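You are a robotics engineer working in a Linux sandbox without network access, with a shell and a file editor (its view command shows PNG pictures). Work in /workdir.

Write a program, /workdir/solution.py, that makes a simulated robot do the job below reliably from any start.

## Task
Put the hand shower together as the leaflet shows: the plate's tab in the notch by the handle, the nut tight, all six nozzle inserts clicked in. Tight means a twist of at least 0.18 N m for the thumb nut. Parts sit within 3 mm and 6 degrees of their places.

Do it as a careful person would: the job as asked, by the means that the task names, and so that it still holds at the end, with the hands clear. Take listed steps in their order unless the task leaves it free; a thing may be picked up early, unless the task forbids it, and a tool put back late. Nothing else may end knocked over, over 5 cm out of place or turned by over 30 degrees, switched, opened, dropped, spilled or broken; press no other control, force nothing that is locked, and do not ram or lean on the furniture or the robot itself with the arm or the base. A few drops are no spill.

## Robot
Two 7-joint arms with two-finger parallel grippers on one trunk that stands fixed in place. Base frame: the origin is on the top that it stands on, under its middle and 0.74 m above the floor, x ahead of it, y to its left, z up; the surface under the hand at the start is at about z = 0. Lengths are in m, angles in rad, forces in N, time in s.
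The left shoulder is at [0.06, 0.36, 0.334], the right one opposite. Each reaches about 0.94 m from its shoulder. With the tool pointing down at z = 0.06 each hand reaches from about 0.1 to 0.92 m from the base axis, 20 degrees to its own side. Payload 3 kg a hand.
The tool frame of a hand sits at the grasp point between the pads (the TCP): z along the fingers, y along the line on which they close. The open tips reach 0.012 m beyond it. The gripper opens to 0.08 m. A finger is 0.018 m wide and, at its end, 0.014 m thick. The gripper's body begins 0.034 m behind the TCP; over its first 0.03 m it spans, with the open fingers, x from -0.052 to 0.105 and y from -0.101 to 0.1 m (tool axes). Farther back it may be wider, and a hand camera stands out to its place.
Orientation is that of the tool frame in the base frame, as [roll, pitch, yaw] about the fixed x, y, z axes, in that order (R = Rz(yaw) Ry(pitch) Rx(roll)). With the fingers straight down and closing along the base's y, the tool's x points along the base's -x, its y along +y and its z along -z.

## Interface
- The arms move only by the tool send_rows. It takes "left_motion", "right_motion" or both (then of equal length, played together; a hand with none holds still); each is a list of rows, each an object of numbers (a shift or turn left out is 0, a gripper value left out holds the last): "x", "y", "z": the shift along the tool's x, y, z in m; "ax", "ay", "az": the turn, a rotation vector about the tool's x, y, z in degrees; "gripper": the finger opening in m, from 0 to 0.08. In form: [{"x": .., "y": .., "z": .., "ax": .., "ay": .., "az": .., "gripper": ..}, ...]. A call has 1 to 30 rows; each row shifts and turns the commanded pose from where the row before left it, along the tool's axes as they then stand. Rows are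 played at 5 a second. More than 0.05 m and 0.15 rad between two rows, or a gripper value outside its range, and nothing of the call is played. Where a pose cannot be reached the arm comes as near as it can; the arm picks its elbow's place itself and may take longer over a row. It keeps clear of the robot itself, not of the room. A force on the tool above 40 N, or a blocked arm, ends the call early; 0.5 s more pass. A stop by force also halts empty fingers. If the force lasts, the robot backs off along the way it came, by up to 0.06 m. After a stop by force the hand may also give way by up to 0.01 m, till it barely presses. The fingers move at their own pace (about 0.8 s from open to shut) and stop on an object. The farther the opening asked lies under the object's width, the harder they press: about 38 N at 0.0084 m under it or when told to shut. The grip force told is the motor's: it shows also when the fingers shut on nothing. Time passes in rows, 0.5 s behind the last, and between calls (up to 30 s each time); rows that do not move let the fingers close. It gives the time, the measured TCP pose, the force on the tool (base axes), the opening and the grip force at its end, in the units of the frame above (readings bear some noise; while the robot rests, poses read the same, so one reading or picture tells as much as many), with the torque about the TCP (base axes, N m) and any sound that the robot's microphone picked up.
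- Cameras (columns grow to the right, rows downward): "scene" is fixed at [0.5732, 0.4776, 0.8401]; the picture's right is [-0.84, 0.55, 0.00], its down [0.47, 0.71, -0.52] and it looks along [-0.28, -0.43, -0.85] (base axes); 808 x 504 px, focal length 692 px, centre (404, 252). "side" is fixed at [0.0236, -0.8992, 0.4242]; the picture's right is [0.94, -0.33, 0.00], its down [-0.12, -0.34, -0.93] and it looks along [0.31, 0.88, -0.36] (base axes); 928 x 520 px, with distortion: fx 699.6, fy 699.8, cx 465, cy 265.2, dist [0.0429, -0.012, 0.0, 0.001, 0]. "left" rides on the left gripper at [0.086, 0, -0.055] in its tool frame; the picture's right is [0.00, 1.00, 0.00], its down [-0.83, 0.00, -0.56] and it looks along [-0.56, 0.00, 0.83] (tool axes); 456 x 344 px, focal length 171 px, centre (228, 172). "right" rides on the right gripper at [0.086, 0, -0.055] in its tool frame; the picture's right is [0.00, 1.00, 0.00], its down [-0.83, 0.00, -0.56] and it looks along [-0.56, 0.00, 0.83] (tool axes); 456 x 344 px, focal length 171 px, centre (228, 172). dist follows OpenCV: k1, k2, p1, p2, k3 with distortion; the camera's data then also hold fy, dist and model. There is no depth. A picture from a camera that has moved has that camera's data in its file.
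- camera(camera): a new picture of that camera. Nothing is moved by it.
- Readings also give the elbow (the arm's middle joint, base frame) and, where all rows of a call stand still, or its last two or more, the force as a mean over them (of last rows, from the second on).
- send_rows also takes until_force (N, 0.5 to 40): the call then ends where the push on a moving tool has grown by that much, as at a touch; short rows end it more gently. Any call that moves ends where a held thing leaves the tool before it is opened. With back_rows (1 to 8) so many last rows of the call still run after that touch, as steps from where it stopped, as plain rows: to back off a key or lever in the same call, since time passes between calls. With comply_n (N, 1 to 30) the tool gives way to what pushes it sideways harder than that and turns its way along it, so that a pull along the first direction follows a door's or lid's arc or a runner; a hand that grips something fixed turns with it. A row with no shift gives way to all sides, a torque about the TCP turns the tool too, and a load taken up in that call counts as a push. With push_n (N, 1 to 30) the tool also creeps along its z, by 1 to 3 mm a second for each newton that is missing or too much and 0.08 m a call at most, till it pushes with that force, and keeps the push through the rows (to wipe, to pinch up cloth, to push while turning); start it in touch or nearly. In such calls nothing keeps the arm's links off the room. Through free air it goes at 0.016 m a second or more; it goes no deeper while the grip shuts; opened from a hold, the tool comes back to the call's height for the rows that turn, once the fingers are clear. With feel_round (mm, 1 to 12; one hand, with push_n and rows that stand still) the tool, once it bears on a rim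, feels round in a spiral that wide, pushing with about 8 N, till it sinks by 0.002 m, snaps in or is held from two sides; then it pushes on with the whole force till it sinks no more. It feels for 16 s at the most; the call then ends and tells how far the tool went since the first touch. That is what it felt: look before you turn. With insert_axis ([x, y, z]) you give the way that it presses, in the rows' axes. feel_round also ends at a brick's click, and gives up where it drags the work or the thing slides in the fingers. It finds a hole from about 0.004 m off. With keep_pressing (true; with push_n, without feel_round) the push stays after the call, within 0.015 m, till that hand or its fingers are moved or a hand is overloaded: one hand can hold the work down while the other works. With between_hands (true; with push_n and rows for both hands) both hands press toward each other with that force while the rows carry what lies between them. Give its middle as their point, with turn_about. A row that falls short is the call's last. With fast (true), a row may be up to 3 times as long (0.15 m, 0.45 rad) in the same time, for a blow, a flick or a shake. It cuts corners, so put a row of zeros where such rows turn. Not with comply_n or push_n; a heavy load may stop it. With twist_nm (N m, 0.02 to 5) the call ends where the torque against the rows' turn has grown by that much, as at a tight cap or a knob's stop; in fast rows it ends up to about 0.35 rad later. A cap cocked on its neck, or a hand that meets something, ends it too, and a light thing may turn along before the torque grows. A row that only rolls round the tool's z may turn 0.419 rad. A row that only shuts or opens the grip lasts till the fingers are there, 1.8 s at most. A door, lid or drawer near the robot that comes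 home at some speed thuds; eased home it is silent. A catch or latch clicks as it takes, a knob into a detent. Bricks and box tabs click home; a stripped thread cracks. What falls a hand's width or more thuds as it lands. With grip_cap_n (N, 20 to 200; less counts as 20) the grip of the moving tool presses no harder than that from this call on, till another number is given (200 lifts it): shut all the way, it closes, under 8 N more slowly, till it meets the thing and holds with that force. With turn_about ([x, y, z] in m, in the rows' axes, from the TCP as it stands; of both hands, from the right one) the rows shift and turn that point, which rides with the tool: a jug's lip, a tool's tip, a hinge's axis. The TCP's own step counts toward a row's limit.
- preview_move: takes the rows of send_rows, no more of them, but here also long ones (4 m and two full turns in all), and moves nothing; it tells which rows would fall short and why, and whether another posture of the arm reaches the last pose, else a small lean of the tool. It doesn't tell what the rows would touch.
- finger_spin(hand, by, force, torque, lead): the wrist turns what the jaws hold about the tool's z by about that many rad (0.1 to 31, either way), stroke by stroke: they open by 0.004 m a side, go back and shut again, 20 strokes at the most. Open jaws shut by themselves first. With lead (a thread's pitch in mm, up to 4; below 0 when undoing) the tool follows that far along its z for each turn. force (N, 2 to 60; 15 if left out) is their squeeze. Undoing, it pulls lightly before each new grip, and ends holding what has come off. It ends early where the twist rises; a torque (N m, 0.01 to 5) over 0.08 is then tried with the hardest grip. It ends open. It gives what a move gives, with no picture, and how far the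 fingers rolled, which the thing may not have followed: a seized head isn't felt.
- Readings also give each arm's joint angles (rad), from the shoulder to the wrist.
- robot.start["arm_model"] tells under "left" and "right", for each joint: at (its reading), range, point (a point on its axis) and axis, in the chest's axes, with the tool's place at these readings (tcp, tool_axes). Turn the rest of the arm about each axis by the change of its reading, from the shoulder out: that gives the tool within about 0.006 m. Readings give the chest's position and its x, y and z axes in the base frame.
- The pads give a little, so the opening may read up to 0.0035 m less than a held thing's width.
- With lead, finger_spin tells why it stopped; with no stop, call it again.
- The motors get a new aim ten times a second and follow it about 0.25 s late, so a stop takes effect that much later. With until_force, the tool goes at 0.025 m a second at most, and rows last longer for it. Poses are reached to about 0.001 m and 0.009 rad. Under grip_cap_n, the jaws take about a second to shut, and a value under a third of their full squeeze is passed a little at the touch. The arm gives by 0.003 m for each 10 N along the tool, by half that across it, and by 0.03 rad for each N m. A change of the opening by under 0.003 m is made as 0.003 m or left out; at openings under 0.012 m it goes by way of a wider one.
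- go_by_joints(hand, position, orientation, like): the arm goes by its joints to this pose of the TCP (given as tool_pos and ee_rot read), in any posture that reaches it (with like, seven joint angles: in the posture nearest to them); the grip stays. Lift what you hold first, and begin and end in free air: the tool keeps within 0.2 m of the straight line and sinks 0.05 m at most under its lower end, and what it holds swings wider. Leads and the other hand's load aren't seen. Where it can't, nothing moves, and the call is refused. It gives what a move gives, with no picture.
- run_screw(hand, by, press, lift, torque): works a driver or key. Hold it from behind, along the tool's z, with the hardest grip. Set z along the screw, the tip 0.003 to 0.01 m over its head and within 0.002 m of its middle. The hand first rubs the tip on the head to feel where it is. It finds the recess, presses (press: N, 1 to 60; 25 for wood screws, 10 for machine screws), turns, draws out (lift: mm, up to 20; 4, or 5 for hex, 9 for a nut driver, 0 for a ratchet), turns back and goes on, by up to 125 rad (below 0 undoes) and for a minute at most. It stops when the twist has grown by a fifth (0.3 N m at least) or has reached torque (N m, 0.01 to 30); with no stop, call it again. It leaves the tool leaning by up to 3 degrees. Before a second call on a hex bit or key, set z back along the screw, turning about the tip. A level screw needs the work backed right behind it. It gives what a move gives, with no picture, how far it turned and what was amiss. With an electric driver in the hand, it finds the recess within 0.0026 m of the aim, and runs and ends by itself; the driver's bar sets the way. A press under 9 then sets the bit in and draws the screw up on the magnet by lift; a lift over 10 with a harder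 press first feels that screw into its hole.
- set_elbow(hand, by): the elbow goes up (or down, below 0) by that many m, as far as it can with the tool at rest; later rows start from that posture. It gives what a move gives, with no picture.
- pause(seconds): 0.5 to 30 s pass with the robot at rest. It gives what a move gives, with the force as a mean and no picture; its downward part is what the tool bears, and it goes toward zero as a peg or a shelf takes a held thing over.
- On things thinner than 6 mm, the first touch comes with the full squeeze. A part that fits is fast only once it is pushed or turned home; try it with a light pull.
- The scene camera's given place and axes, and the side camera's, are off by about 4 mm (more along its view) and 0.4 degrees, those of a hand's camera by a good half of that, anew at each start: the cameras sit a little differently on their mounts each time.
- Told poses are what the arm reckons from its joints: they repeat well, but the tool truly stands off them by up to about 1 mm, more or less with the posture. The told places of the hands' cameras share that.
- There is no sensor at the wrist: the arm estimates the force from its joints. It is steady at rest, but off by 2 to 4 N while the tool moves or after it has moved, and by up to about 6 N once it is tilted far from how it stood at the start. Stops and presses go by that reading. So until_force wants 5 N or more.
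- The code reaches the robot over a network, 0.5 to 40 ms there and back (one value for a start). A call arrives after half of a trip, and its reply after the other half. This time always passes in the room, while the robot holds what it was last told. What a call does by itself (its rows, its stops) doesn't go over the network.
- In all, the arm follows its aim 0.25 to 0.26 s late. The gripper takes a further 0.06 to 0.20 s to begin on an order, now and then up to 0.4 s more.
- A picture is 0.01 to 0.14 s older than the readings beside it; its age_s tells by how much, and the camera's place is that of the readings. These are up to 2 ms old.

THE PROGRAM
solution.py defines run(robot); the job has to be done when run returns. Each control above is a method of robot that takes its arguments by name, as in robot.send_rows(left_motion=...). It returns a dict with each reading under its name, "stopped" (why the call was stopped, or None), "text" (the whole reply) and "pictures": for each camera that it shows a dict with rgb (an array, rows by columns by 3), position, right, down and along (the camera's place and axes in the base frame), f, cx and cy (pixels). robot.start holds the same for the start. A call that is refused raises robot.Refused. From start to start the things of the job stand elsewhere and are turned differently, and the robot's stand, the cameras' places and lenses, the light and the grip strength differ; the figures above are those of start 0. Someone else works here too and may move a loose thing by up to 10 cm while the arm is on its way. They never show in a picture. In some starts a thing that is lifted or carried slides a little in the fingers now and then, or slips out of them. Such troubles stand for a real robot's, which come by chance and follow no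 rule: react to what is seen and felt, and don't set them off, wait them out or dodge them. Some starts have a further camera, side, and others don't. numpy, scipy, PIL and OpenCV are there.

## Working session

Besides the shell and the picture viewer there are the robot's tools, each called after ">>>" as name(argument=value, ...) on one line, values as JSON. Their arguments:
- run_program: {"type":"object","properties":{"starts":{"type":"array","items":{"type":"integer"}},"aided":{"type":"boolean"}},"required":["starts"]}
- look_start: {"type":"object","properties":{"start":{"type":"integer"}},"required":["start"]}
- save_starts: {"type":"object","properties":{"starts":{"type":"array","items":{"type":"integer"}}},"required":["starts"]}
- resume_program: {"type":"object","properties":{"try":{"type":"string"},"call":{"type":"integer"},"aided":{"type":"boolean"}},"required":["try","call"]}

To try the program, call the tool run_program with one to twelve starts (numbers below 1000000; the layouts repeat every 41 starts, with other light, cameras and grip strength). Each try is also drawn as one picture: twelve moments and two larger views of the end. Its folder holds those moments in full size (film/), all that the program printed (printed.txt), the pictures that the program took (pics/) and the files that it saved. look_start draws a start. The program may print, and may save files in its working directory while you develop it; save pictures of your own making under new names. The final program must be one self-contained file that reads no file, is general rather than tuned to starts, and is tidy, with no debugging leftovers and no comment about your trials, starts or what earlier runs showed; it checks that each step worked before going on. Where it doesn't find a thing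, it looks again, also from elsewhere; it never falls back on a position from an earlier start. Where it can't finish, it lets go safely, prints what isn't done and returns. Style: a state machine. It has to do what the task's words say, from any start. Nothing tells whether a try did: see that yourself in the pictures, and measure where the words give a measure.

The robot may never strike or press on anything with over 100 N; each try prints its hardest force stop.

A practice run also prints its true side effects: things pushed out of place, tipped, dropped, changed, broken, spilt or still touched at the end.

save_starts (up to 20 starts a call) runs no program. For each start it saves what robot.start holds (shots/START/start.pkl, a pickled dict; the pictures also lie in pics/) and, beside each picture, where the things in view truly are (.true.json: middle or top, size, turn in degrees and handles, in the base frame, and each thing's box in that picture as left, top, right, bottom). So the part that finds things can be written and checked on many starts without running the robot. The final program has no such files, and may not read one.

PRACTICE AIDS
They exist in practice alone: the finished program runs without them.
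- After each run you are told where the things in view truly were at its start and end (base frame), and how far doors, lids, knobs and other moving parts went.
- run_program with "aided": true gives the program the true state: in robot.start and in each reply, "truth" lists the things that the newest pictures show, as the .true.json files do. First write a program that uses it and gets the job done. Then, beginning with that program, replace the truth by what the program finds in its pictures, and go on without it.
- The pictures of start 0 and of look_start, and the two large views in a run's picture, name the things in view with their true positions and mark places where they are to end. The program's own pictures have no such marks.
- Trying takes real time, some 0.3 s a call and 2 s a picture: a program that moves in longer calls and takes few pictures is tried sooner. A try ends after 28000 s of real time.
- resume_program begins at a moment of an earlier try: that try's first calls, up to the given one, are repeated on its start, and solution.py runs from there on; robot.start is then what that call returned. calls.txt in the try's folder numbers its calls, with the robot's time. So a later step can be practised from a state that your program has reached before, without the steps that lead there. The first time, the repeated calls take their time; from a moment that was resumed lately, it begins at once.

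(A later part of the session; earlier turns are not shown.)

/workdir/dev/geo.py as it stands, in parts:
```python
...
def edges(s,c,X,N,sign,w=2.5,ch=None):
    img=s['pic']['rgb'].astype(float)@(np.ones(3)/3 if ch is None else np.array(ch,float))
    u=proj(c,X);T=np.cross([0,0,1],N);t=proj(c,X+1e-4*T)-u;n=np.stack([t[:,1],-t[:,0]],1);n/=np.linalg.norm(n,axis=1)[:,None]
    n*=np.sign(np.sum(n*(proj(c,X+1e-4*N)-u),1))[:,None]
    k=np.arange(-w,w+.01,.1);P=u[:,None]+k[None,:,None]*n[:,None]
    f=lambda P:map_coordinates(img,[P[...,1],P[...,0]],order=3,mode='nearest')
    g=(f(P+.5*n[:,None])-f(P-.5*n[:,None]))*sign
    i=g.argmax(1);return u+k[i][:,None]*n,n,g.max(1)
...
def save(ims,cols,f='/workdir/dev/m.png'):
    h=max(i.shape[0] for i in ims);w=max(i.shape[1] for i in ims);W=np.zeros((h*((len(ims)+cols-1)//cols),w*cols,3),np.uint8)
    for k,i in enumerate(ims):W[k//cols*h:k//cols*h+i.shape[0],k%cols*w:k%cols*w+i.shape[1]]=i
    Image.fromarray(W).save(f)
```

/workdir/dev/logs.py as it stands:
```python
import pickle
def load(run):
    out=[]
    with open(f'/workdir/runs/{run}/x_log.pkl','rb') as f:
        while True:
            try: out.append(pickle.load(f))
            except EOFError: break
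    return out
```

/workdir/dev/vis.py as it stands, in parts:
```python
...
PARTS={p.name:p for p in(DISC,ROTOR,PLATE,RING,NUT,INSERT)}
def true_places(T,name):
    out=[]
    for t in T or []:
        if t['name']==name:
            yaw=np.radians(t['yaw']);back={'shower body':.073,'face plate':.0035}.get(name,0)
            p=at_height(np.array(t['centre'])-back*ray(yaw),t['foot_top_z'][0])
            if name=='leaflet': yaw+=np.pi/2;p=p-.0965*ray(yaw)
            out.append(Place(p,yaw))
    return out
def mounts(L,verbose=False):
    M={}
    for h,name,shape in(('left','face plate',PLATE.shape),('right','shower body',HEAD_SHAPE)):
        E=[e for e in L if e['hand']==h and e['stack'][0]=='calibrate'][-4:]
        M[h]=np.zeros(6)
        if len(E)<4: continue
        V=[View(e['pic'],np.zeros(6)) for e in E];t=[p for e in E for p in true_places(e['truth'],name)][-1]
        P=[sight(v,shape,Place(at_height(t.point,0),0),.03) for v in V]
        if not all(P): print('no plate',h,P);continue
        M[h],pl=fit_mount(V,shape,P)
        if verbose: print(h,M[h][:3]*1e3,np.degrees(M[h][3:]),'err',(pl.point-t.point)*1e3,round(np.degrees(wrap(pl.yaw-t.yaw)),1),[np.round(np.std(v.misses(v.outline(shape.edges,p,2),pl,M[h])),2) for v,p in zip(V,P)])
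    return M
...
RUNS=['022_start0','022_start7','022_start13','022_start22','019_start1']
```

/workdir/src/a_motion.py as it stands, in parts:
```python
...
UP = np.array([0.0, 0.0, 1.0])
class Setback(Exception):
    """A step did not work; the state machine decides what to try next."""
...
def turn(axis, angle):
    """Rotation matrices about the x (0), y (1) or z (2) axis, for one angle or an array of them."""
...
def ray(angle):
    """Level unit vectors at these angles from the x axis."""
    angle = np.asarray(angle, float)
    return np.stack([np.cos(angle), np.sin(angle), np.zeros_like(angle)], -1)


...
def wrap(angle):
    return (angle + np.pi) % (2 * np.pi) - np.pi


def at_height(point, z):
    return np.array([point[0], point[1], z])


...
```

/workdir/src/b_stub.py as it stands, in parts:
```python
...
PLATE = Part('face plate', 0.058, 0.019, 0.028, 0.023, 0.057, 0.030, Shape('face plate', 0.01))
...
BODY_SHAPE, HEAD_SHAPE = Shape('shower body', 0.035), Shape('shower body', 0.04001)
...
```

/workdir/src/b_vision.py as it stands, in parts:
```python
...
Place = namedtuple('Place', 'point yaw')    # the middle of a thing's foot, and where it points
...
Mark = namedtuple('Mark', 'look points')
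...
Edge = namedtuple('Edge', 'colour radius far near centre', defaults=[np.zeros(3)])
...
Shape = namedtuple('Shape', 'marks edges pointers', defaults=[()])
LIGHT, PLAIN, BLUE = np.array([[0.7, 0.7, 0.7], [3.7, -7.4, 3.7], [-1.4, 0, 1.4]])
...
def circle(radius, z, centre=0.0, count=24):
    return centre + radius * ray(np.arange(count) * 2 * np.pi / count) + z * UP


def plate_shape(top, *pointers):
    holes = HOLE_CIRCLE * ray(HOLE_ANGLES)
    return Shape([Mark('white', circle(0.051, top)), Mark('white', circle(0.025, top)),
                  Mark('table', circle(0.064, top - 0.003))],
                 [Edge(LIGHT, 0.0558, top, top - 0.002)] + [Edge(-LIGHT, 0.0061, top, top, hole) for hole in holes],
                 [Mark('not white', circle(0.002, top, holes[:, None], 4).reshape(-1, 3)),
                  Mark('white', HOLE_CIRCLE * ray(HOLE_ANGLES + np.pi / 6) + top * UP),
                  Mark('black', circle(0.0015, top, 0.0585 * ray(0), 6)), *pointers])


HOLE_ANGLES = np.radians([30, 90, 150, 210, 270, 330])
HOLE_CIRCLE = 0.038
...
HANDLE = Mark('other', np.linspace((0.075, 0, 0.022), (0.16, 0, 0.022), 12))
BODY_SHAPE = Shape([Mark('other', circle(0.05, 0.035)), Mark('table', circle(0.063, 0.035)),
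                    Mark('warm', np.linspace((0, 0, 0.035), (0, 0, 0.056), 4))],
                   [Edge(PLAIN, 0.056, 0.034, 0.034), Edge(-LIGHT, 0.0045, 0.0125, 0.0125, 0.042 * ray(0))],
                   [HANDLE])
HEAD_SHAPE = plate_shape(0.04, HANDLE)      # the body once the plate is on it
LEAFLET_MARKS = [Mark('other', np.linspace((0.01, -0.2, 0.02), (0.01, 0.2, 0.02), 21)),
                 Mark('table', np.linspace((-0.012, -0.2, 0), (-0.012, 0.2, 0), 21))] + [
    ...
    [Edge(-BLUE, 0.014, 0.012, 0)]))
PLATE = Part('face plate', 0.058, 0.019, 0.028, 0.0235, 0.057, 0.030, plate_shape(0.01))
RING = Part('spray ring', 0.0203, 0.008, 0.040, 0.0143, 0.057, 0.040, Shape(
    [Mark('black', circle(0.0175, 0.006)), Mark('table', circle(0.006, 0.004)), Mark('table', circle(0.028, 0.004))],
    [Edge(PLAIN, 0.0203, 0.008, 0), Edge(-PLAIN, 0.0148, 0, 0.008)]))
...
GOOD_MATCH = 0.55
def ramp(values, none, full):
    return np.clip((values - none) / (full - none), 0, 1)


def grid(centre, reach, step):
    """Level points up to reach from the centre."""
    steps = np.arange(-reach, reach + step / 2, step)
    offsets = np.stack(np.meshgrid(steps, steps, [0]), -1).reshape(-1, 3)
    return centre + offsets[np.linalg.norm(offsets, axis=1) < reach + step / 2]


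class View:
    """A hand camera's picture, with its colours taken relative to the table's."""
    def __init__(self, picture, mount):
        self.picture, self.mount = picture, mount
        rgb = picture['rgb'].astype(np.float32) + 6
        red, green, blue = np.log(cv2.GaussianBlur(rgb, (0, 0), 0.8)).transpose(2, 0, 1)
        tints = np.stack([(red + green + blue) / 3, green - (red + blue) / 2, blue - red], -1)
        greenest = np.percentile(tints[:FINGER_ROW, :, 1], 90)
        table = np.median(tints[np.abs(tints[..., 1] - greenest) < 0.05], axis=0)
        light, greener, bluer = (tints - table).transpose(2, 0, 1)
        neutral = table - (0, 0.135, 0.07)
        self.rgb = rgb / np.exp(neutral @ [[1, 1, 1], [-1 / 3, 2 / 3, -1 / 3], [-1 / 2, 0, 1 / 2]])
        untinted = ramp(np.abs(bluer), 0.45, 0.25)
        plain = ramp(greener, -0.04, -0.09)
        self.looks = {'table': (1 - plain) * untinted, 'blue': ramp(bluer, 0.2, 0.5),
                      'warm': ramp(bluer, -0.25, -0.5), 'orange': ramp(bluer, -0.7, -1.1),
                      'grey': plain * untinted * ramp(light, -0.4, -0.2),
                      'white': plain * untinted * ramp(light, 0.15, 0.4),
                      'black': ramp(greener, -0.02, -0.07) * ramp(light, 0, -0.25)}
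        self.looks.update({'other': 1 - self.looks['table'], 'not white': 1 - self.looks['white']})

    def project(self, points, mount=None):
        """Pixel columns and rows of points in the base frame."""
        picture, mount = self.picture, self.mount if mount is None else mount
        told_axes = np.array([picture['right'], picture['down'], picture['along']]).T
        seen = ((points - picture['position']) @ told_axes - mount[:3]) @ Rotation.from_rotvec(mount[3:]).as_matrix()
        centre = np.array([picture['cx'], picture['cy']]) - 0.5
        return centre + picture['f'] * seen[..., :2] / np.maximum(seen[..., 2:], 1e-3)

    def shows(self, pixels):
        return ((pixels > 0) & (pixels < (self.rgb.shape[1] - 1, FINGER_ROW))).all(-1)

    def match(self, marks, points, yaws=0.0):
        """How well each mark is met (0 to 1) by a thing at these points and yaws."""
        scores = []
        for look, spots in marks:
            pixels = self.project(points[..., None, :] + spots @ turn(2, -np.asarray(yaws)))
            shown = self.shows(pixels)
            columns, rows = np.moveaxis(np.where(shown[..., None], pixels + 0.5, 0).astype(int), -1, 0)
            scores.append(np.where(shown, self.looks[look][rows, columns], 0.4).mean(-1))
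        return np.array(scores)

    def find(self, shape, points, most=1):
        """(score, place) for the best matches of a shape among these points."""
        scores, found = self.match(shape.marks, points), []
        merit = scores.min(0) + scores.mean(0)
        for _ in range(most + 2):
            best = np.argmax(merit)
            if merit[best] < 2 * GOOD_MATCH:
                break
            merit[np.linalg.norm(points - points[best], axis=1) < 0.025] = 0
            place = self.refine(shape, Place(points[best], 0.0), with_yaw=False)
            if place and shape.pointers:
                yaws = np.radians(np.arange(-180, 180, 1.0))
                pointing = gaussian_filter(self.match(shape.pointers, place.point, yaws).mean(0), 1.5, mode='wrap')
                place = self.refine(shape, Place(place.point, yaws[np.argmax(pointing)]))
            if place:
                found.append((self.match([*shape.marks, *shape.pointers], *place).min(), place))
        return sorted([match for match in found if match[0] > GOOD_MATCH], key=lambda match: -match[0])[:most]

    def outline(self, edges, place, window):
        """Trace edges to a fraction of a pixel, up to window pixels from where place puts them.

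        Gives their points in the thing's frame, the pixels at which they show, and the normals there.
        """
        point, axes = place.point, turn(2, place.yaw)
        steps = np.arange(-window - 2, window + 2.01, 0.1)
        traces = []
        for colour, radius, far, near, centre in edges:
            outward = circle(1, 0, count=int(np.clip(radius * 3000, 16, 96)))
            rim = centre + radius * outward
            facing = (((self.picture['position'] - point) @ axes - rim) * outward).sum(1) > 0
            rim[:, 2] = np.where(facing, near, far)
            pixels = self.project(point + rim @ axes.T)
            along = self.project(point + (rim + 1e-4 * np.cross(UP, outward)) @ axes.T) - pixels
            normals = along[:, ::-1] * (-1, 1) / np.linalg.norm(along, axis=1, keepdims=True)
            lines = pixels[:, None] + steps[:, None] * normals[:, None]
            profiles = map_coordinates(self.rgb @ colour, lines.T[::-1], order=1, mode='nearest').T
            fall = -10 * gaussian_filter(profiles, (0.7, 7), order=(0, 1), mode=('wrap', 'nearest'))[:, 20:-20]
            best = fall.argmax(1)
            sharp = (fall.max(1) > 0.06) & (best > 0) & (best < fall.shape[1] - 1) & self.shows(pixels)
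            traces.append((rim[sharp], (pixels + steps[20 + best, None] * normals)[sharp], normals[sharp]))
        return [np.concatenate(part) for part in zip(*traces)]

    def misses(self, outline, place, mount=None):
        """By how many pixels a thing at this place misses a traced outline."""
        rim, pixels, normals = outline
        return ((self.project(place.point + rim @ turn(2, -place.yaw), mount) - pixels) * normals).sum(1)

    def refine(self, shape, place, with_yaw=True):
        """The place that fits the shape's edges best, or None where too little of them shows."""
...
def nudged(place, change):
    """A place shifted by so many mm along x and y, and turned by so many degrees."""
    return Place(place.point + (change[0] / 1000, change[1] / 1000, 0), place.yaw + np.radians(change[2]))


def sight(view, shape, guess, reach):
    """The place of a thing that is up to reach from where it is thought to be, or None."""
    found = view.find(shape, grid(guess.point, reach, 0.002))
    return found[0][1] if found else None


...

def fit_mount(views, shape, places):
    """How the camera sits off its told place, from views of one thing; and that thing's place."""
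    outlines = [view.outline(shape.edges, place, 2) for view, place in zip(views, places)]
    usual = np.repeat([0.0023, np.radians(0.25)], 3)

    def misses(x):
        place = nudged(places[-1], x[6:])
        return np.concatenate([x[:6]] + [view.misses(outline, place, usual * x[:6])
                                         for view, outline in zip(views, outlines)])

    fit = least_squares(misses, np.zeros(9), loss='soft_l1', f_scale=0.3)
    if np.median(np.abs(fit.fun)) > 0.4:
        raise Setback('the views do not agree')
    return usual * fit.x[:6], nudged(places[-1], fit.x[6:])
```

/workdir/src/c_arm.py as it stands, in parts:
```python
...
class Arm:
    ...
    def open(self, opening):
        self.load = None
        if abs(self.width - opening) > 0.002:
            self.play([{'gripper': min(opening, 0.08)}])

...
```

View /workdir/dev/m.png

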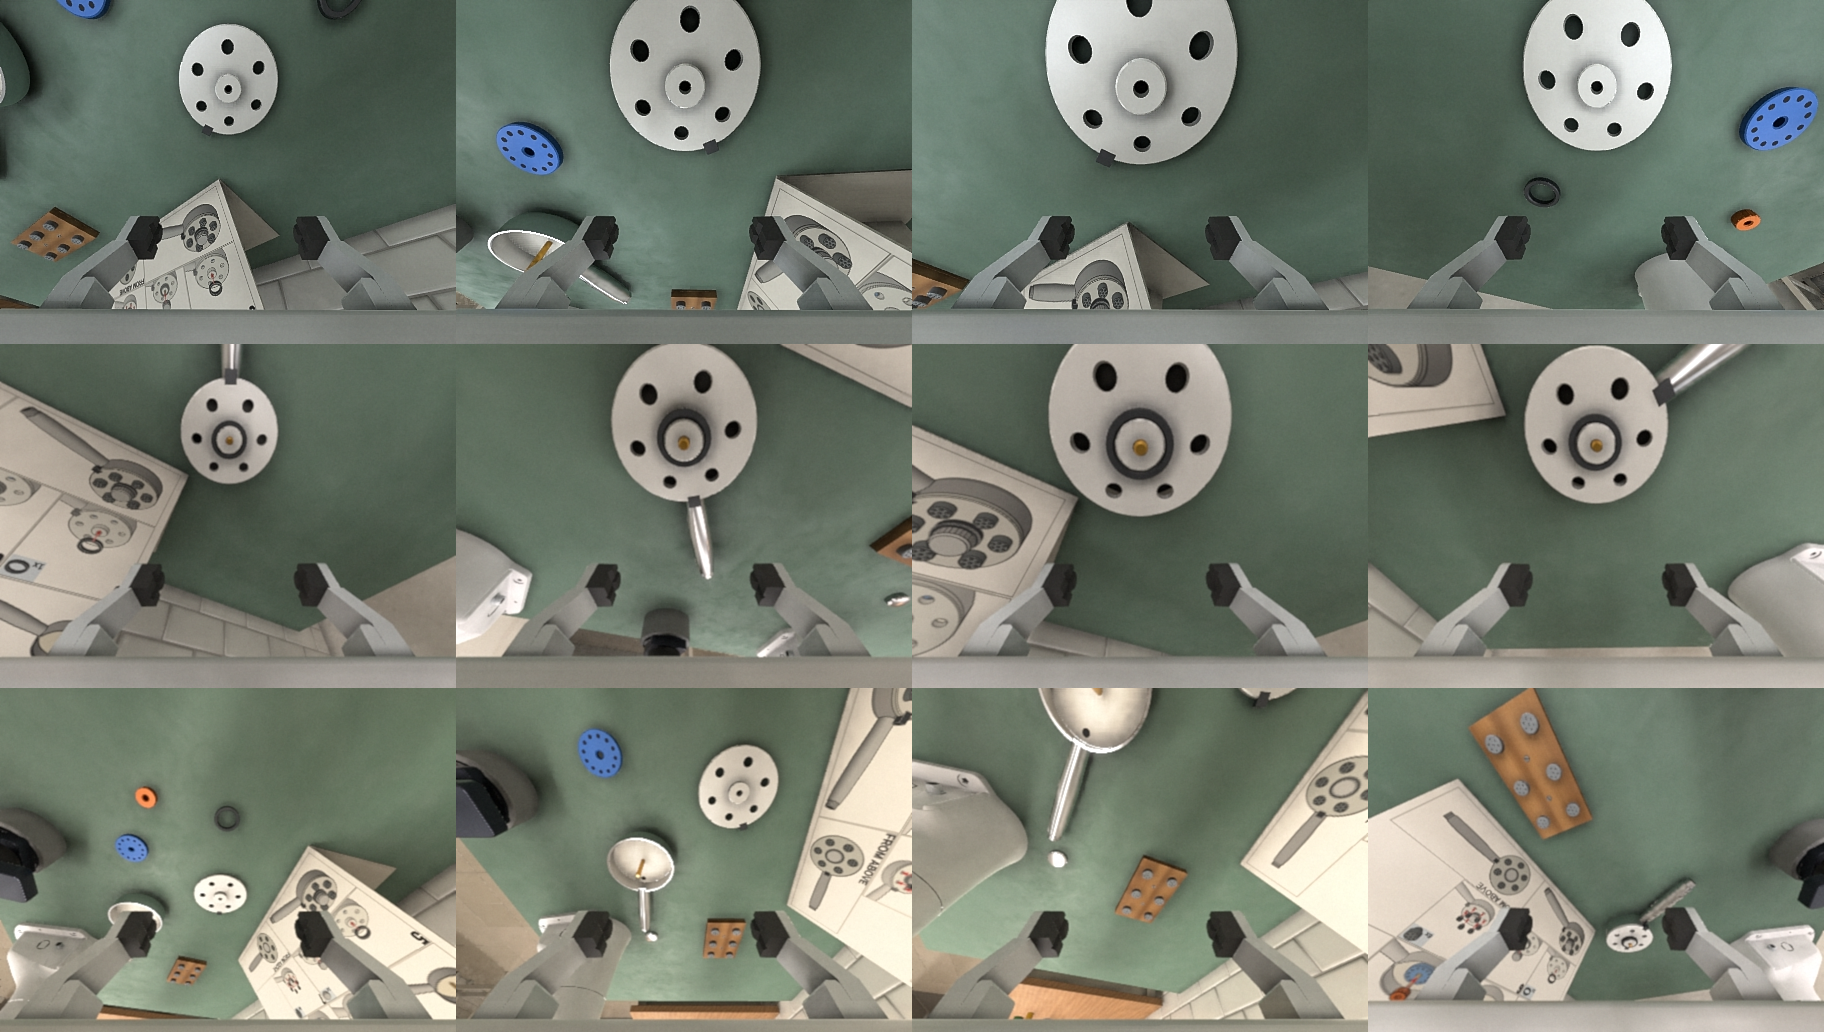

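```bash
cd /workdir/dev; python3 - <<'EOF'
import re
s=open('/workdir/src/b_vision.py').read()
s=s.replace("Mark('white', circle(0.051, top)), Mark('white', circle(0.025, top)),","Mark('white', circle(0.051, top)), Mark('white', circle(0.029, top)),")
s=s.replace('''    def match(self, marks, points, yaws=0.0):''','''    def match(self, marks, points, yaws=0.0, unseen=0.4):''')
s=s.replace("self.looks[look][rows, columns], 0.4)","self.looks[look][rows, columns], unseen)")
old=s[s.index("    def find(self"):s.index("    def outline(self")]
new='''    def find(self, shape, points, most=1, yaw=None):
        """(score, place) for the best matches among these points. A known yaw stands in for unseen pointers."""
        scores, found = self.match(shape.marks, points), []
        merit = scores.min(0) + scores.mean(0)
        unseen = 0.4 if yaw is None else 0.7
        for _ in range(most + 2):
            best = np.argmax(merit)
            if merit[best] < 2 * GOOD_MATCH:
                break
            merit[np.linalg.norm(points - points[best], axis=1) < 0.025] = 0
            place = self.refine(shape, Place(points[best], yaw or 0.0), with_yaw=False)
            if place and shape.pointers:
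                swings = np.radians(np.arange(-180, 180))
                pointing = self.match(shape.pointers, place.point, place.yaw + swings, unseen).mean(0)
                pointing = gaussian_filter(pointing, 1.5, mode='wrap') - 0.01 * np.abs(swings)
                place = self.refine(shape, Place(place.point, wrap(place.yaw + swings[np.argmax(pointing)])))
            if place:
                score = min([*self.match(shape.marks, *place), *self.match(shape.pointers, *place, unseen)])
                found.append((score, place))
        return sorted([match for match in found if match[0] > GOOD_MATCH], key=lambda match: -match[0])[:most]

'''
s=s.replace(old,new)
s=s.replace("view.find(shape, grid(guess.point, reach, 0.002))","view.find(shape, grid(guess.point, reach, 0.002), yaw=guess.yaw)")
open('/workdir/src/b_vision.py','w').write(s)
s=open('vis.py').read().replace("Place(at_height(t.point,0),0)","Place(at_height(t.point,0),t.yaw)");open('vis.py','w').write(s)
EOF
cat > v3.py <<'EOF'
from vis import *
import collections
R=collections.defaultdict(list)
for run in RUNS:
    L=logs.load(run);M=mounts(L,True)
    for e in L:
        if e['stack'][0]!='survey':continue
        v=View(e['pic'],M[e['hand']])
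        for name,sh in [(n,p.shape) for n,p in PARTS.items()]+[('shower body',BODY_SHAPE)]:
            if name=='shower body' and e['hand']=='right':continue
            for t in true_places(e['truth'],name)[:2]:
                if t.point[2]>.01 or not v.shows(v.project(circle(.03,0,t.point))).all():continue
                d=np.linalg.norm(t.point-e['pic']['position'])
                if d>.45:continue
                g=grid(t.point,.003,.0015);sc=v.match(sh.marks,g);b=np.argmax(sc.min(0)+sc.mean(0))
                R[name].append((run[-2:],round(float(d),2),sc[:,b],v.match(sh.pointers,g[b],t.yaw)))
for k,r in R.items():
    r.sort(key=lambda x:min([*x[2],*x[3]]));print(k,len(r))
    for x in r[:4]:print('    ',*x)
EOF
python3 v3.py
```

```text
left [-0.03  2.82  0.2 ] [-0.34 -0.09 -0.02] err [1.09 0.01 0.  ] -0.0 [np.float64(0.13), np.float64(0.32), np.float64(0.48), np.float64(0.38)]
no plate right [None, Place(point=array([0.36, 0.11, 0.  ]), yaw=np.float64(-2.559086085019309)), Place(point=array([0.36, 0.11, 0.  ]), yaw=np.float64(-2.5598709215522506)), Place(point=array([0.36, 0.11, 0.  ]), yaw=np.float64(-2.559263942063076))]
left [-1.66  0.44  0.39] [ 0.01 -0.03 -0.03] err [ 0.15 -0.06  0.  ] 0.0 [np.float64(0.14), np.float64(0.27), np.float64(0.41), np.float64(0.29)]
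right [-3.22 -0.57 -1.89] [ 0.15 -0.03 -0.01] err [0.02 0.34 0.  ] 0.5 [np.float64(0.29), np.float64(0.22), np.float64(0.41), np.float64(0.33)]Traceback (most recent call last):
  File "/workdir/dev/v3.py", line 5, in <module>
    L=logs.load(run);M=mounts(L,True)
                       ~~~~~~^^^^^^^^
  File "/workdir/dev/vis.py", line 25, in mounts
    M[h],pl=fit_mount(V,shape,P)
            ~~~~~~~~~^^^^^^^^^^^
  File "sol", line 551, in fit_mount
vis.Setback: the views do not agree
```

```bash
cd /workdir/dev; cat > v4.py <<'EOF'
from vis import *
# residual patterns of the plate's edges after a free fit (mount + per-edge radius bias)
usual = np.repeat([0.0023, np.radians(0.25)], 3)
for run in RUNS:
  L=logs.load(run)
  for h,name,shape in(('left','face plate',PLATE.shape),('right','shower body',HEAD_SHAPE)):
    E=[e for e in L if e['hand']==h and e['stack'][0]=='calibrate'][-4:]
    if not E: continue
    V=[View(e['pic'],np.zeros(6)) for e in E];t=[p for e in E for p in true_places(e['truth'],name)][-1];t=Place(at_height(t.point,0),t.yaw)
    P=[v.refine(shape,v.refine(shape,t,False)) for v in V]
    O=[(v,k,v.outline(ed,p,2)) for v,p in zip(V,P) for k,ed in enumerate((shape.edges[:1],shape.edges[1:]))]
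    def res(x): return [v.misses(o,nudged(t,x[6:9]),usual*x[:6])-x[9+k] for v,k,o in O]
    x=least_squares(lambda x:np.concatenate([x[:6]*.5]+res(x)),np.zeros(11),loss='soft_l1',f_scale=.2).x
    print(run,h,x[:3]*2.3,x[3:6]*.25,'pos',x[6:9],'bias px',x[9:])
    if run in RUNS[:2]:
      for (v,k,o),r in zip(O,res(x)):
        if v is V[1] or v is V[3]:continue
        toward=v.picture['position']-(t.point+o[0]@turn(2,-t.yaw));c=v.project(t.point+o[0]@turn(2,-t.yaw)+1e-3*toward*[1,1,0])-o[1]
        nad=v.project(at_height(v.picture['position'],.01))-o[1];nad/=np.linalg.norm(nad,axis=1)[:,None];f=(nad*o[2]).sum(1)
        print('      edge',k,len(r),np.array([np.median(r[(f>a)&(f<=a+.4)]) if ((f>a)&(f<=a+.4)).any() else np.nan for a in(-1,-.6,-.2,.2,.6)]),'mad',round(np.median(abs(r)),2))
EOF
python3 v4.py
```

```text
022_start0 left [-0.31  2.9   0.78] [-0.24 -0.01 -0.  ] pos [ 1.13  0.07 -0.11] bias px [ 0.09 -0.09]
      edge 0 95 [ 0. nan nan nan nan] mad 0.07
      edge 1 108 [ 0.06  0.05 -0.01  0.    0.11] mad 0.1
      edge 0 51 [0.04  nan  nan  nan  nan] mad 0.08
      edge 1 26 [0.47 5.69  nan 0.04 1.18] mad 0.9
022_start0 right [-0.55  0.56 -0.46] [-0.07 -0.01 -0.03] pos [0.74 0.9  0.37] bias px [0.07 0.23]
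      edge 0 95 [-0.19   nan   nan   nan   nan] mad 0.19
      edge 1 108 [0.12 0.12 0.12 0.21 0.29] mad 0.2
      edge 0 77 [0.23  nan  nan  nan  nan] mad 0.23
      edge 1 107 [-0.66 -0.23 -0.11  0.02 -0.01] mad 0.33
022_start7 left [-1.55  0.35  1.05] [ 0.09 -0.02 -0.14] pos [ 0.1  -0.06  0.11] bias px [ 0.27 -0.03]
      edge 0 93 [-0.1  nan  nan  nan  nan] mad 0.11
      edge 1 108 [0.2  0.14 0.12 0.05 0.09] mad 0.13
      edge 0 72 [-0.22   nan   nan   nan   nan] mad 0.22
      edge 1 27 [1.58 6.41 4.73  nan 2.19] mad 2.19
022_start7 right [-3.68 -0.62 -1.84] [0.14 0.08 0.09] pos [0.03 0.4  0.32] bias px [0.02 0.27]
      edge 0 95 [-0.11   nan   nan   nan   nan] mad 0.13
      edge 1 108 [0.05 0.15 0.08 0.08 0.12] mad 0.15
      edge 0 63 [0.11  nan  nan  nan  nan] mad 0.2
      edge 1 26 [1.49 4.7  3.54 3.78 2.4 ] mad 2.31Traceback (most recent call last):
  File "/workdir/dev/v4.py", line 10, in <module>
    P=[v.refine(shape,v.refine(shape,t,False)) for v in V]
       ~~~~~~~~^^^^^^^^^^^^^^^^^^^^^^^^^^^^^^^
  File "sol", line 499, in refine
  File "sol", line 471, in outline
AttributeError: 'NoneType' object has no attribute 'point'
```

```bash
cd /workdir/dev; python3 - <<'EOF'
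s=open('/workdir/src/b_vision.py').read()
old=s[s.index("def fit_mount("):]
new='''def fit_mount(views, shape, places):
    """How the camera sits off its told place, from views of one thing; and that thing's place."""
    usual, start, guess = np.repeat([0.0023, np.radians(0.25)], 3), places[0], np.zeros(9)

    def misses(x):
        return np.concatenate([0.5 * x[:6]] + [view.misses(outline, nudged(start, x[6:]), usual * x[:6])
                                               for view, outline in zip(views, outlines)])

    for window in (4, 2, 1.5):
        outlines = [view.outline(shape.edges, place, window) for view, place in zip(views, places)]
        guess = least_squares(misses, guess, loss='soft_l1', f_scale=0.3).x
        places = [nudged(start, guess[6:])] * len(views)
        for view in views:
            view.mount = usual * guess[:6]
    if np.median(np.abs(misses(guess))) > 0.4:
        raise Setback('the views do not agree')
    return usual * guess[:6], places[0]
'''
s=s.replace(old,new)
open('/workdir/src/b_vision.py','w').write(s)
s=open('vis.py').read()
s=s.replace("        if not all(P): print('no plate',h,P);continue\n","        if not all(P): print('no plate',h,[bool(p) for p in P]);V=[v for v,p in zip(V,P) if p];P=[p for p in P if p]\n")
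s=s.replace("[np.round(np.std(v.misses(v.outline(shape.edges,p,2),pl,M[h])),2) for v,p in zip(V,P)]","np.array([np.median(abs(v.misses(v.outline(shape.edges,pl,2),pl))) for v in V]),np.array([(v.refine(shape,pl).point-pl.point)[:2]*1e3 for v in V]).ravel()")
open('vis.py','w').write(s)
s=open('v4.py').read()
s=s.replace("P=[v.refine(shape,v.refine(shape,t,False)) for v in V]","M=mounts(L);V=[View(e['pic'],M[h]) for e in E];P=[v.refine(shape,v.refine(shape,t,False)) for v in V]")
s=s.replace("    if run in RUNS[:2]:","    if run in RUNS[:1]:")
open('v4.py','w').write(s)
EOF
python3 v3.py; python3 v4.py
```

```text
left [-0.02  2.79  0.15] [-0.36 -0.1  -0.02] err [1.09 0.   0.  ] -0.0 [0.1 0.2 0.3 0.3] [ 0.05  0.01 -0.1   0.01  0.08  0.03  0.01 -0.06]
no plate right [False, True, True, True]
right [-1.28  0.01 -0.82] [-0.32  0.3  -0.03] err [0.72 0.84 0.  ] 0.6 [0.2 0.3 0.2] [-0.03  0.    0.02  0.06  0.04 -0.07]
left [-1.66  0.44  0.4 ] [ 0.01 -0.   -0.08] err [ 0.15 -0.06  0.  ] 0.1 [0.1 0.1 0.2 0.2] [ 0.06 -0.05 -0.05  0.14  0.07 -0.04 -0.04 -0.05]
right [-3.21 -0.54 -1.9 ] [ 0.16 -0.04  0.01] err [0.02 0.34 0.  ] 0.4 [0.3 0.2 0.3 0.2] [ 0.05 -0.12  0.07  0.01 -0.   -0.12 -0.15  0.16]
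left [ 0.52  1.9  -3.11] [ 0.22  0.21 -0.02] err [0.03 0.26 0.  ] 0.2 [0.3 0.2 0.2 0.2] [ 0.01 -0.01 -0.03 -0.04 -0.    0.03  0.02 -0.01]
right [-2.16 -1.14 -3.  ] [-0.35  0.2   0.05] err [0.56 0.68 0.  ] -0.0 [0.4 0.2 0.3 0.3] [ 0.13 -0.12  0.07  0.08  0.07 -0.04 -0.25  0.02]
left [0.92 0.78 5.37] [0.11 0.08 0.05] err [-1.66 -0.34  0.  ] 0.4 [0.2 0.2 0.2 0.7] [-0.01 -0.03  0.24  0.13 -0.05  0.01  0.93 -0.2 ]
right [ 0.28 -1.56 -1.74] [-0.06 -0.29  0.07] err [-0.5   1.16  0.  ] -0.9 [0.1 0.1 0.2 0.2] [-0.04  0.05 -0.02 -0.03 -0.03  0.01  0.08 -0.01]
left [ 0.47 -1.9  -3.33] [0.22 0.1  0.06] err [ 0.4  -0.06  0.  ] -0.5 [0.1 0.1 0.2 0.2] [-0.04 -0.06  0.15 -0.01 -0.1  -0.   -0.02  0.07]
no plate right [False, False, False, False]
no plate right [False, True, True, True]
022_start0 left [-0.05  2.57  0.44] [-0.36 -0.12  0.01] pos [ 1.02 -0.   -0.04] bias px [ 0.16 -0.2 ]
      edge 0 94 [-0.11   nan   nan   nan   nan] mad 0.12
      edge 1 108 [0.11 0.18 0.19 0.22 0.27] mad 0.19
      edge 0 69 [0.27  nan  nan  nan  nan] mad 0.27
      edge 1 98 [-0.5  -0.36 -0.23 -0.06 -0.07] mad 0.37
no plate right [False, True, True, True]
022_start0 right [-0.05  0.59  0.04] [ 0.02 -0.13 -0.11] pos [0.68 0.82 0.27] bias px [0.07 0.34]
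      edge 0 95 [-0.08   nan   nan   nan   nan] mad 0.12
      edge 1 108 [0.1  0.05 0.06 0.13 0.09] mad 0.15
      edge 0 77 [-0.75   nan   nan   nan   nan] mad 0.75
      edge 1 18 [5.11  nan 7.99 7.12 5.62] mad 5.89
022_start7 left [-1.54  0.34  1.02] [ 0.08 -0.03 -0.13] pos [ 0.1  -0.06  0.1 ] bias px [ 0.26 -0.03]
022_start7 right [-3.22 -0.53 -1.74] [ 0.19 -0.03  0.01] pos [0.02 0.34 0.42] bias px [0.1  0.17]
022_start13 left [ 0.6   1.91 -3.06] [ 0.23  0.17 -0.01] pos [0.03 0.23 0.21] bias px [-0.01  0.28]
022_start13 right [-2.25 -0.79 -2.88] [-0.22  0.25  0.02] pos [0.53 0.68 0.01] bias px [-0.04  0.39]
022_start22 left [1.16 0.98 5.9 ] [ 0.12  0.1  -0.05] pos [-1.24 -0.52  0.43] bias px [0.16 0.08]
022_start22 right [ 0.25 -1.77 -1.43] [-0.07 -0.28  0.07] pos [-0.5   1.16 -0.93] bias px [ 0.23 -0.13]
no plate right [False, False, False, False]Traceback (most recent call last):
  File "/workdir/dev/v3.py", line 5, in <module>
    L=logs.load(run);M=mounts(L,True)
                       ~~~~~~^^^^^^^^
  File "/workdir/dev/vis.py", line 25, in mounts
    M[h],pl=fit_mount(V,shape,P)
            ~~~~~~~~~^^^^^^^^^^^
  File "sol", line 541, in fit_mount
IndexError: list index out of range
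Traceback (most recent call last):
  File "/workdir/dev/v4.py", line 10, in <module>
    M=mounts(L);V=[View(e['pic'],M[h]) for e in E];P=[v.refine(shape,v.refine(shape,t,False)) for v in V]
  File "/workdir/dev/vis.py", line 25, in mounts
    M[h],pl=fit_mount(V,shape,P)
            ~~~~~~~~~^^^^^^^^^^^
  File "sol", line 541, in fit_mount
IndexError: list index out of range
```

```bash
cd /workdir/dev; cat > v2.py <<'EOF'
from vis import *
ims=[]
for run in RUNS[:1]+RUNS[4:]:
    L=logs.load(run)
    for e in L:
        if e['stack'][0]=='calibrate' and e['hand']=='right':
            v=View(e['pic'],np.zeros(6));name,sh=('shower body',HEAD_SHAPE)
            t=true_places(e['truth'],name)
            if t:
                t=Place(at_height(t[0].point,0),t[0].yaw)
                g=grid(t.point,.01,.002);sc=v.match(sh.marks,g);b=np.argmax(sc.min(0)+sc.mean(0))
                q=v.refine(sh,Place(g[b],t.yaw),False);print(run,e['n'],sc[:,b],(g[b]-t.point)*1e3,q and (q.point-t.point)*1e3,q and v.match([*sh.marks,*sh.pointers],*q,.7))
            if run==RUNS[4]: ims.append(e['pic']['rgb'])
            if e['n']==27 and run==RUNS[0]: im0=[e['pic']['rgb']]+[np.dstack([v.looks[k]*255]*3).astype(np.uint8) for k in('white','black','table')]
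save(ims+im0,4)
EOF
python3 v2.py
```

```text
022_start0 27 [1.   1.   0.96] [0. 2. 0.] [-0.21  1.07  0.  ] [1.   1.   0.93 0.51 1.   0.23 0.58]
022_start0 28 [1.   0.95 0.86] [4. 0. 0.] [1.53 0.53 0.  ] [0.96 0.92 0.9  0.   0.99 0.5  0.  ]
022_start0 29 [0.94 0.94 0.88] [2. 4. 0.] [-0.08  1.15  0.  ] [0.95 0.99 0.88 0.   0.   0.7  0.7 ]
022_start0 30 [1.   1.   0.88] [2. 0. 0.] [0.21 0.07 0.  ] [0.96 1.   0.92 0.   0.84 0.04 0.  ]
019_start1 22 [0.96 0.97 0.95] [4. 2. 0.] None None
019_start1 23 [0.93 0.91 0.86] [-2. -2.  0.] None None
019_start1 24 [0.87 0.99 0.83] [4. 2. 0.] None None
019_start1 25 [0.92 0.95 0.93] [2. 4. 0.] None None
```

View /workdir/dev/m.png

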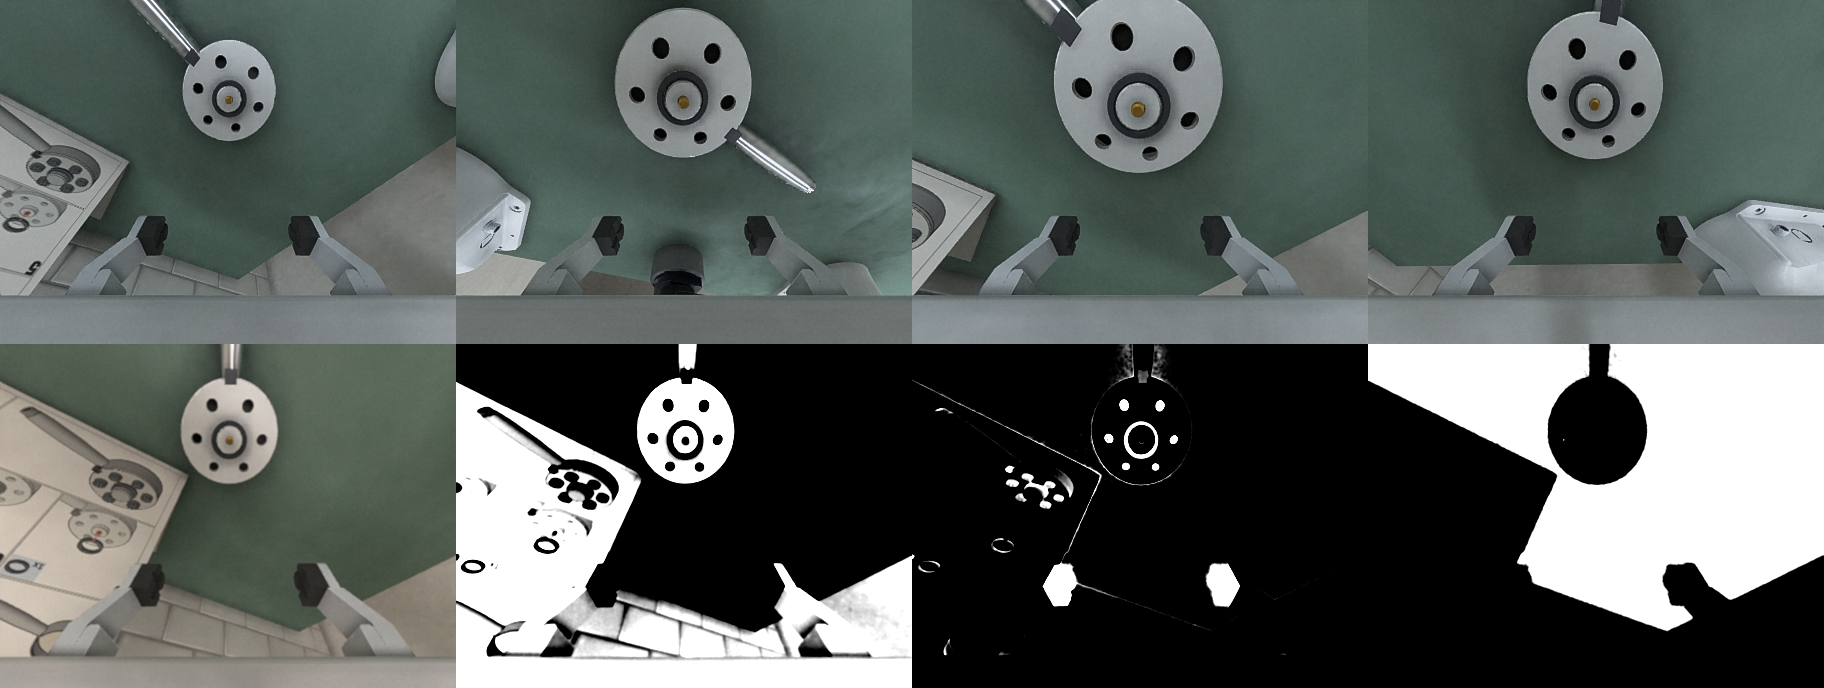

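```bash
cd /workdir/dev; python3 - <<'EOF'
s=open('/workdir/src/b_vision.py').read()
old=s[s.index("def plate_shape("):s.index("HOLE_ANGLES = ")]
new='''def plate_shape(top, empty_holes, *pointers):
    """The face plate with its top at this height, and inserts in all but the empty holes."""
    holes = HOLE_CIRCLE * ray(HOLE_ANGLES)
    edges = [Edge(-LIGHT, 0.0063, top, top, hole) if number in empty_holes else Edge(-LIGHT, 0.01, top + 0.009, top, hole)
             for number, hole in enumerate(holes)]
    return Shape([Mark('white', circle(0.052, top)), Mark('table', circle(0.064, top - 0.003))],
                 [Edge(LIGHT, 0.0558, top, top - 0.002), *edges],
                 [Mark('spot', circle(0.002, top, holes[:, None], 4).reshape(-1, 3)),
                  Mark('white', HOLE_CIRCLE * ray(HOLE_ANGLES + np.pi / 6) + top * UP),
                  Mark('dark', circle(0.002, top, 0.058 * ray(0), 6)), *pointers])


'''
s=s.replace(old,new)
s=s.replace("HEAD_SHAPE = plate_shape(0.04, HANDLE)      # the body once the plate is on it\n","")
s=s.replace("plate_shape(0.01))","plate_shape(0.01, range(6)))")
old=s[s.index("        self.looks = {"):s.index("    def project(")]
new='''        darker = cv2.morphologyEx(light, cv2.MORPH_BLACKHAT, np.ones((41, 41)))
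        self.looks = {'table': (1 - plain) * untinted, 'other': 1 - (1 - plain) * untinted,
                      'blue': ramp(bluer, 0.2, 0.5), 'warm': ramp(bluer, -0.2, -0.4), 'orange': ramp(bluer, -0.5, -0.9),
                      'white': plain * untinted * ramp(light, 0.05, 0.3),
                      'grey': plain * untinted * ramp(light, -0.4, -0.2),
                      'dark': ramp(greener, -0.02, -0.07) * ramp(light, 0.35, 0.1),
                      'spot': ramp(darker, 0.1, 0.25), 'hole': ramp(darker, 0.7, 0.9)}

'''
s=s.replace(old,new)
s=s.replace("Mark('black', circle(0.0175","Mark('dark', circle(0.0175")
s=s.replace("        for window in (4, 2, 1.5):\n            outline, start","        for window in (4, 2.5):\n            outline, start")
old=s[s.index("def fit_mount("):]
new='''def fit_mount(views, shape, places):
    """How the camera sits off its told place, from views of one thing; and that thing's place."""
    usual, start = np.repeat([0.0023, np.radians(0.25)], 3), places[0]
    guess = np.append(views[-1].mount / usual, np.zeros(3))

    def misses(x):
        return np.concatenate([0.5 * x[:6]] + [view.misses(outline, nudged(start, x[6:]), usual * x[:6])
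                                               for view, outline in zip(views, outlines)])

    for window in (4, 2, 1.5):
        outlines = [view.outline(shape.edges, place, window) for view, place in zip(views, places)]
        guess = least_squares(misses, guess, loss='soft_l1', f_scale=0.3).x
        places = [nudged(start, guess[6:])] * len(views)
        for view in views:
            view.mount = usual * guess[:6]
    if np.median(np.abs(misses(guess))) > 0.4:
        raise Setback('the views do not agree')
    return usual * guess[:6], places[0]
'''
s=s.replace(old,new)
open('/workdir/src/b_vision.py','w').write(s)
s=open('vis.py').read()
old=s[s.index("        V=[View(e['pic'],np.zeros(6))"):s.index("        if verbose")]
new='''        t=[p for e in E for p in true_places(e['truth'],name)][-1];pl=Place(at_height(t.point,0),t.yaw);V=[]
        for e in E:
            v=View(e['pic'],M[h]);p=sight(v,shape,pl,.03)
            if not p: print('no plate',h,e['n']);continue
            V.append(v);M[h],pl=fit_mount(V,shape,[pl]*(len(V)-1)+[p])
'''
s=s.replace(old,new).replace("PARTS={","HEAD_SHAPE=plate_shape(.04,range(6),HANDLE)\nPARTS={")
open('vis.py','w').write(s)
EOF
cat > v4.py <<'EOF'
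from vis import *
usual = np.repeat([0.0023, np.radians(0.25)], 3)
for run in RUNS:
  L=logs.load(run);M=mounts(L)
  for h,name,shape in(('left','face plate',PLATE.shape),('right','shower body',HEAD_SHAPE)):
    E=[e for e in L if e['hand']==h and e['stack'][0]=='calibrate'][-4:]
    if not E: continue
    t=[p for e in E for p in true_places(e['truth'],name)][-1];t=Place(at_height(t.point,0),t.yaw)
    V=[View(e['pic'],M[h]) for e in E];P=[v.refine(shape,t) for v in V]
    O=[(v,k,v.outline(ed,p,2)) for v,p in zip(V,P) for k,ed in enumerate((shape.edges[:1],shape.edges[1:]))]
    H=HOLE_CIRCLE*ray(HOLE_ANGLES)
    def res(x):
        out=[]
        for v,k,o in O:
            p=o[0]*[1,1,0];c=H[np.argmin(np.linalg.norm(p[:,None]-H,axis=2),1)] if k else 0*p;n=p-c;n/=np.linalg.norm(n,axis=1)[:,None]
            out.append(v.misses((o[0]+n*x[11+k]*1e-3,*o[1:]),nudged(t,x[6:9]),usual*x[:6])-x[9+k])
        return out
    f=least_squares(lambda x:np.concatenate([x[:6]*.5]+res(x)),np.r_[M[h]/usual,np.zeros(7)],loss='soft_l1',f_scale=.2);x=f.x
    print(run[-2:],h,M[h][:3]*1e3,x[:3]*2.3,x[3:6]*.25,'bias px',x[9:11],'dr mm',x[11:],'mad',round(np.median(abs(f.fun)),2))
EOF
python3 v3.py; python3 v4.py
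```

```text
left [-0.03  2.75  0.21] [-0.36 -0.1  -0.01] err [1.11 0.01 0.  ] -0.0 [0.1 0.2 0.2 0.2] [ 0.07  0.   -0.1   0.01  0.06  0.03  0.01 -0.04]
right [-0.68  0.39 -0.73] [-0.18  0.01  0.01] err [0.77 0.9  0.  ] 0.3 [0.3 0.2 0.3 0.4] [-0.01  0.09 -0.08 -0.01  0.01  0.07  0.08 -0.18]
left [-1.71  0.37  0.38] [-0.01  0.01 -0.06] err [ 0.16 -0.05  0.  ] 0.1 [0.2 0.2 0.2 0.2] [ 0.09 -0.08 -0.05  0.14  0.04 -0.04 -0.04 -0.06]
right [-3.22 -0.59 -1.96] [ 0.13 -0.03  0.01] err [0.02 0.35 0.  ] 0.4 [0.3  0.2  0.3  0.25] [ 0.07 -0.11  0.08  0.01 -0.   -0.13 -0.16  0.13]
left [ 0.44  2.02 -3.14] [0.24 0.21 0.02] err [0.02 0.25 0.  ] 0.2 [0.4 0.3 0.3 0.2] [ 0.01 -0.01 -0.02 -0.05 -0.01  0.03  0.02 -0.01]
right [-2.22 -1.16 -3.1 ] [-0.38  0.22  0.06] err [0.58 0.68 0.  ] -0.0 [0.5 0.4 0.3 0.4] [ 0.12 -0.12  0.06  0.08  0.08 -0.07 -0.27 -0.01]
left [1.08 1.24 5.76] [ 0.16  0.13 -0.04] err [-1.25 -0.53  0.  ] 0.4 [0.3 0.2 0.3 0.2] [-0.03  0.02  0.01 -0.14 -0.03  0.06  0.06  0.02]
right [ 0.17 -1.73 -1.75] [-0.1  -0.27  0.11] err [-0.51  1.17  0.  ] -1.0 [0.1 0.1 0.3 0.2] [-0.03  0.07 -0.01 -0.03 -0.04 -0.01  0.09 -0.02]
left [ 0.49 -1.81 -3.33] [0.25 0.1  0.04] err [ 0.38 -0.05  0.  ] -0.5 [0.3 0.2 0.2 0.2] [-0.05 -0.08  0.17 -0.02 -0.09 -0.01 -0.02  0.06]
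right [-0.02  0.61 -9.52] [-0.11  0.01 -0.01] err [1.52 0.3  0.  ] 0.1 [0.2 0.2 0.2 0.2] [-0.03 -0.04  0.03 -0.05 -0.06 -0.08  0.04  0.08]
flow disc 7
     t7 0.43 [0.95 1.   0.73] []
     22 0.36 [0.94 1.   0.96] []
     t1 0.37 [0.96 1.   0.96] []
     13 0.37 [0.97 1.   0.98] []
rotor 7
     t1 0.44 [0.99 0.67] []
     13 0.41 [0.91 0.75] []
     t1 0.33 [0.98 0.93] []
     22 0.31 [0.99 1.  ] []
face plate 6
     13 0.35 [1.   0.99] [0.99 1.   0.91]
     13 0.28 [1. 1.] [1.   1.   0.94]
     t1 0.3 [1. 1.] [1.   1.   0.96]
     t7 0.31 [0.97 1.  ] [1. 1. 1.]
spray ring 6
     t1 0.37 [1.   1.   0.98] []
     t7 0.34 [0.98 1.   1.  ] []
     t0 0.29 [1. 1. 1.] []
     13 0.32 [1. 1. 1.] []
shower body 8
     t0 0.4 [0.85 0.8  1.  ] [0.4]
     13 0.37 [0.78 0.77 0.85] [0.4]
     t1 0.37 [0.72 0.72 0.55] [0.4]
     22 0.34 [1.  0.9 1. ] [0.5]
thumb nut 6
     22 0.36 [1.   1.   0.96] []
     t0 0.36 [1. 1. 1.] []
     t7 0.32 [1. 1. 1.] []
     t7 0.3 [1. 1. 1.] []
nozzle insert 18
     22 0.28 [1. 1. 1.] []
     13 0.36 [1. 1. 1.] []
     t0 0.3 [1. 1. 1.] []
     t0 0.32 [1. 1. 1.] []
t0 left [-0.03  2.75  0.21] [-0.06  2.43  0.67] [-0.38 -0.08 -0.02] bias px [-0.07  0.37] dr mm [-0.35  0.28] mad 0.14
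t0 right [-0.68  0.39 -0.73] [-0.55  0.58 -0.51] [-0.08 -0.02 -0.03] bias px [-0.01  0.69] dr mm [-0.05  0.15] mad 0.17
t7 left [-1.71  0.37  0.38] [-1.68  0.07  0.69] [-0.04  0.01 -0.08] bias px [0.13 0.46] dr mm [-0.14  0.24] mad 0.13
t7 right [-3.22 -0.59 -1.96] [-3.2  -0.58 -1.71] [ 0.18 -0.03 -0.01] bias px [0.09 0.74] dr mm [-0.03  0.26] mad 0.17
13 left [ 0.44  2.02 -3.14] [ 0.53  1.8  -2.91] [ 0.22  0.21 -0.03] bias px [-0.16  0.81] dr mm [-0.21  0.25] mad 0.12
13 right [-2.22 -1.16 -3.1 ] [-2.23 -0.83 -2.98] [-0.24  0.24  0.02] bias px [0.03 0.78] dr mm [0.09 0.12] mad 0.18
22 left [1.08 1.24 5.76] [1.14 0.95 6.14] [ 0.14  0.1  -0.05] bias px [-0.14  0.72] dr mm [-0.33  0.27] mad 0.13
22 right [ 0.17 -1.73 -1.75] [ 0.22 -1.87 -1.43] [-0.1  -0.32  0.18] bias px [0.22 0.38] dr mm [-0.02  0.22] mad 0.14
t1 left [ 0.49 -1.81 -3.33] [ 0.5  -2.03 -2.93] [0.25 0.1  0.04] bias px [0.19 0.54] dr mm [-0.07  0.22] mad 0.13
t1 right [-0.02  0.61 -9.52] [ 0.02  0.54 -9.21] [-0.08 -0.01 -0.01] bias px [0.16 0.32] dr mm [-0.03  0.13] mad 0.14
```

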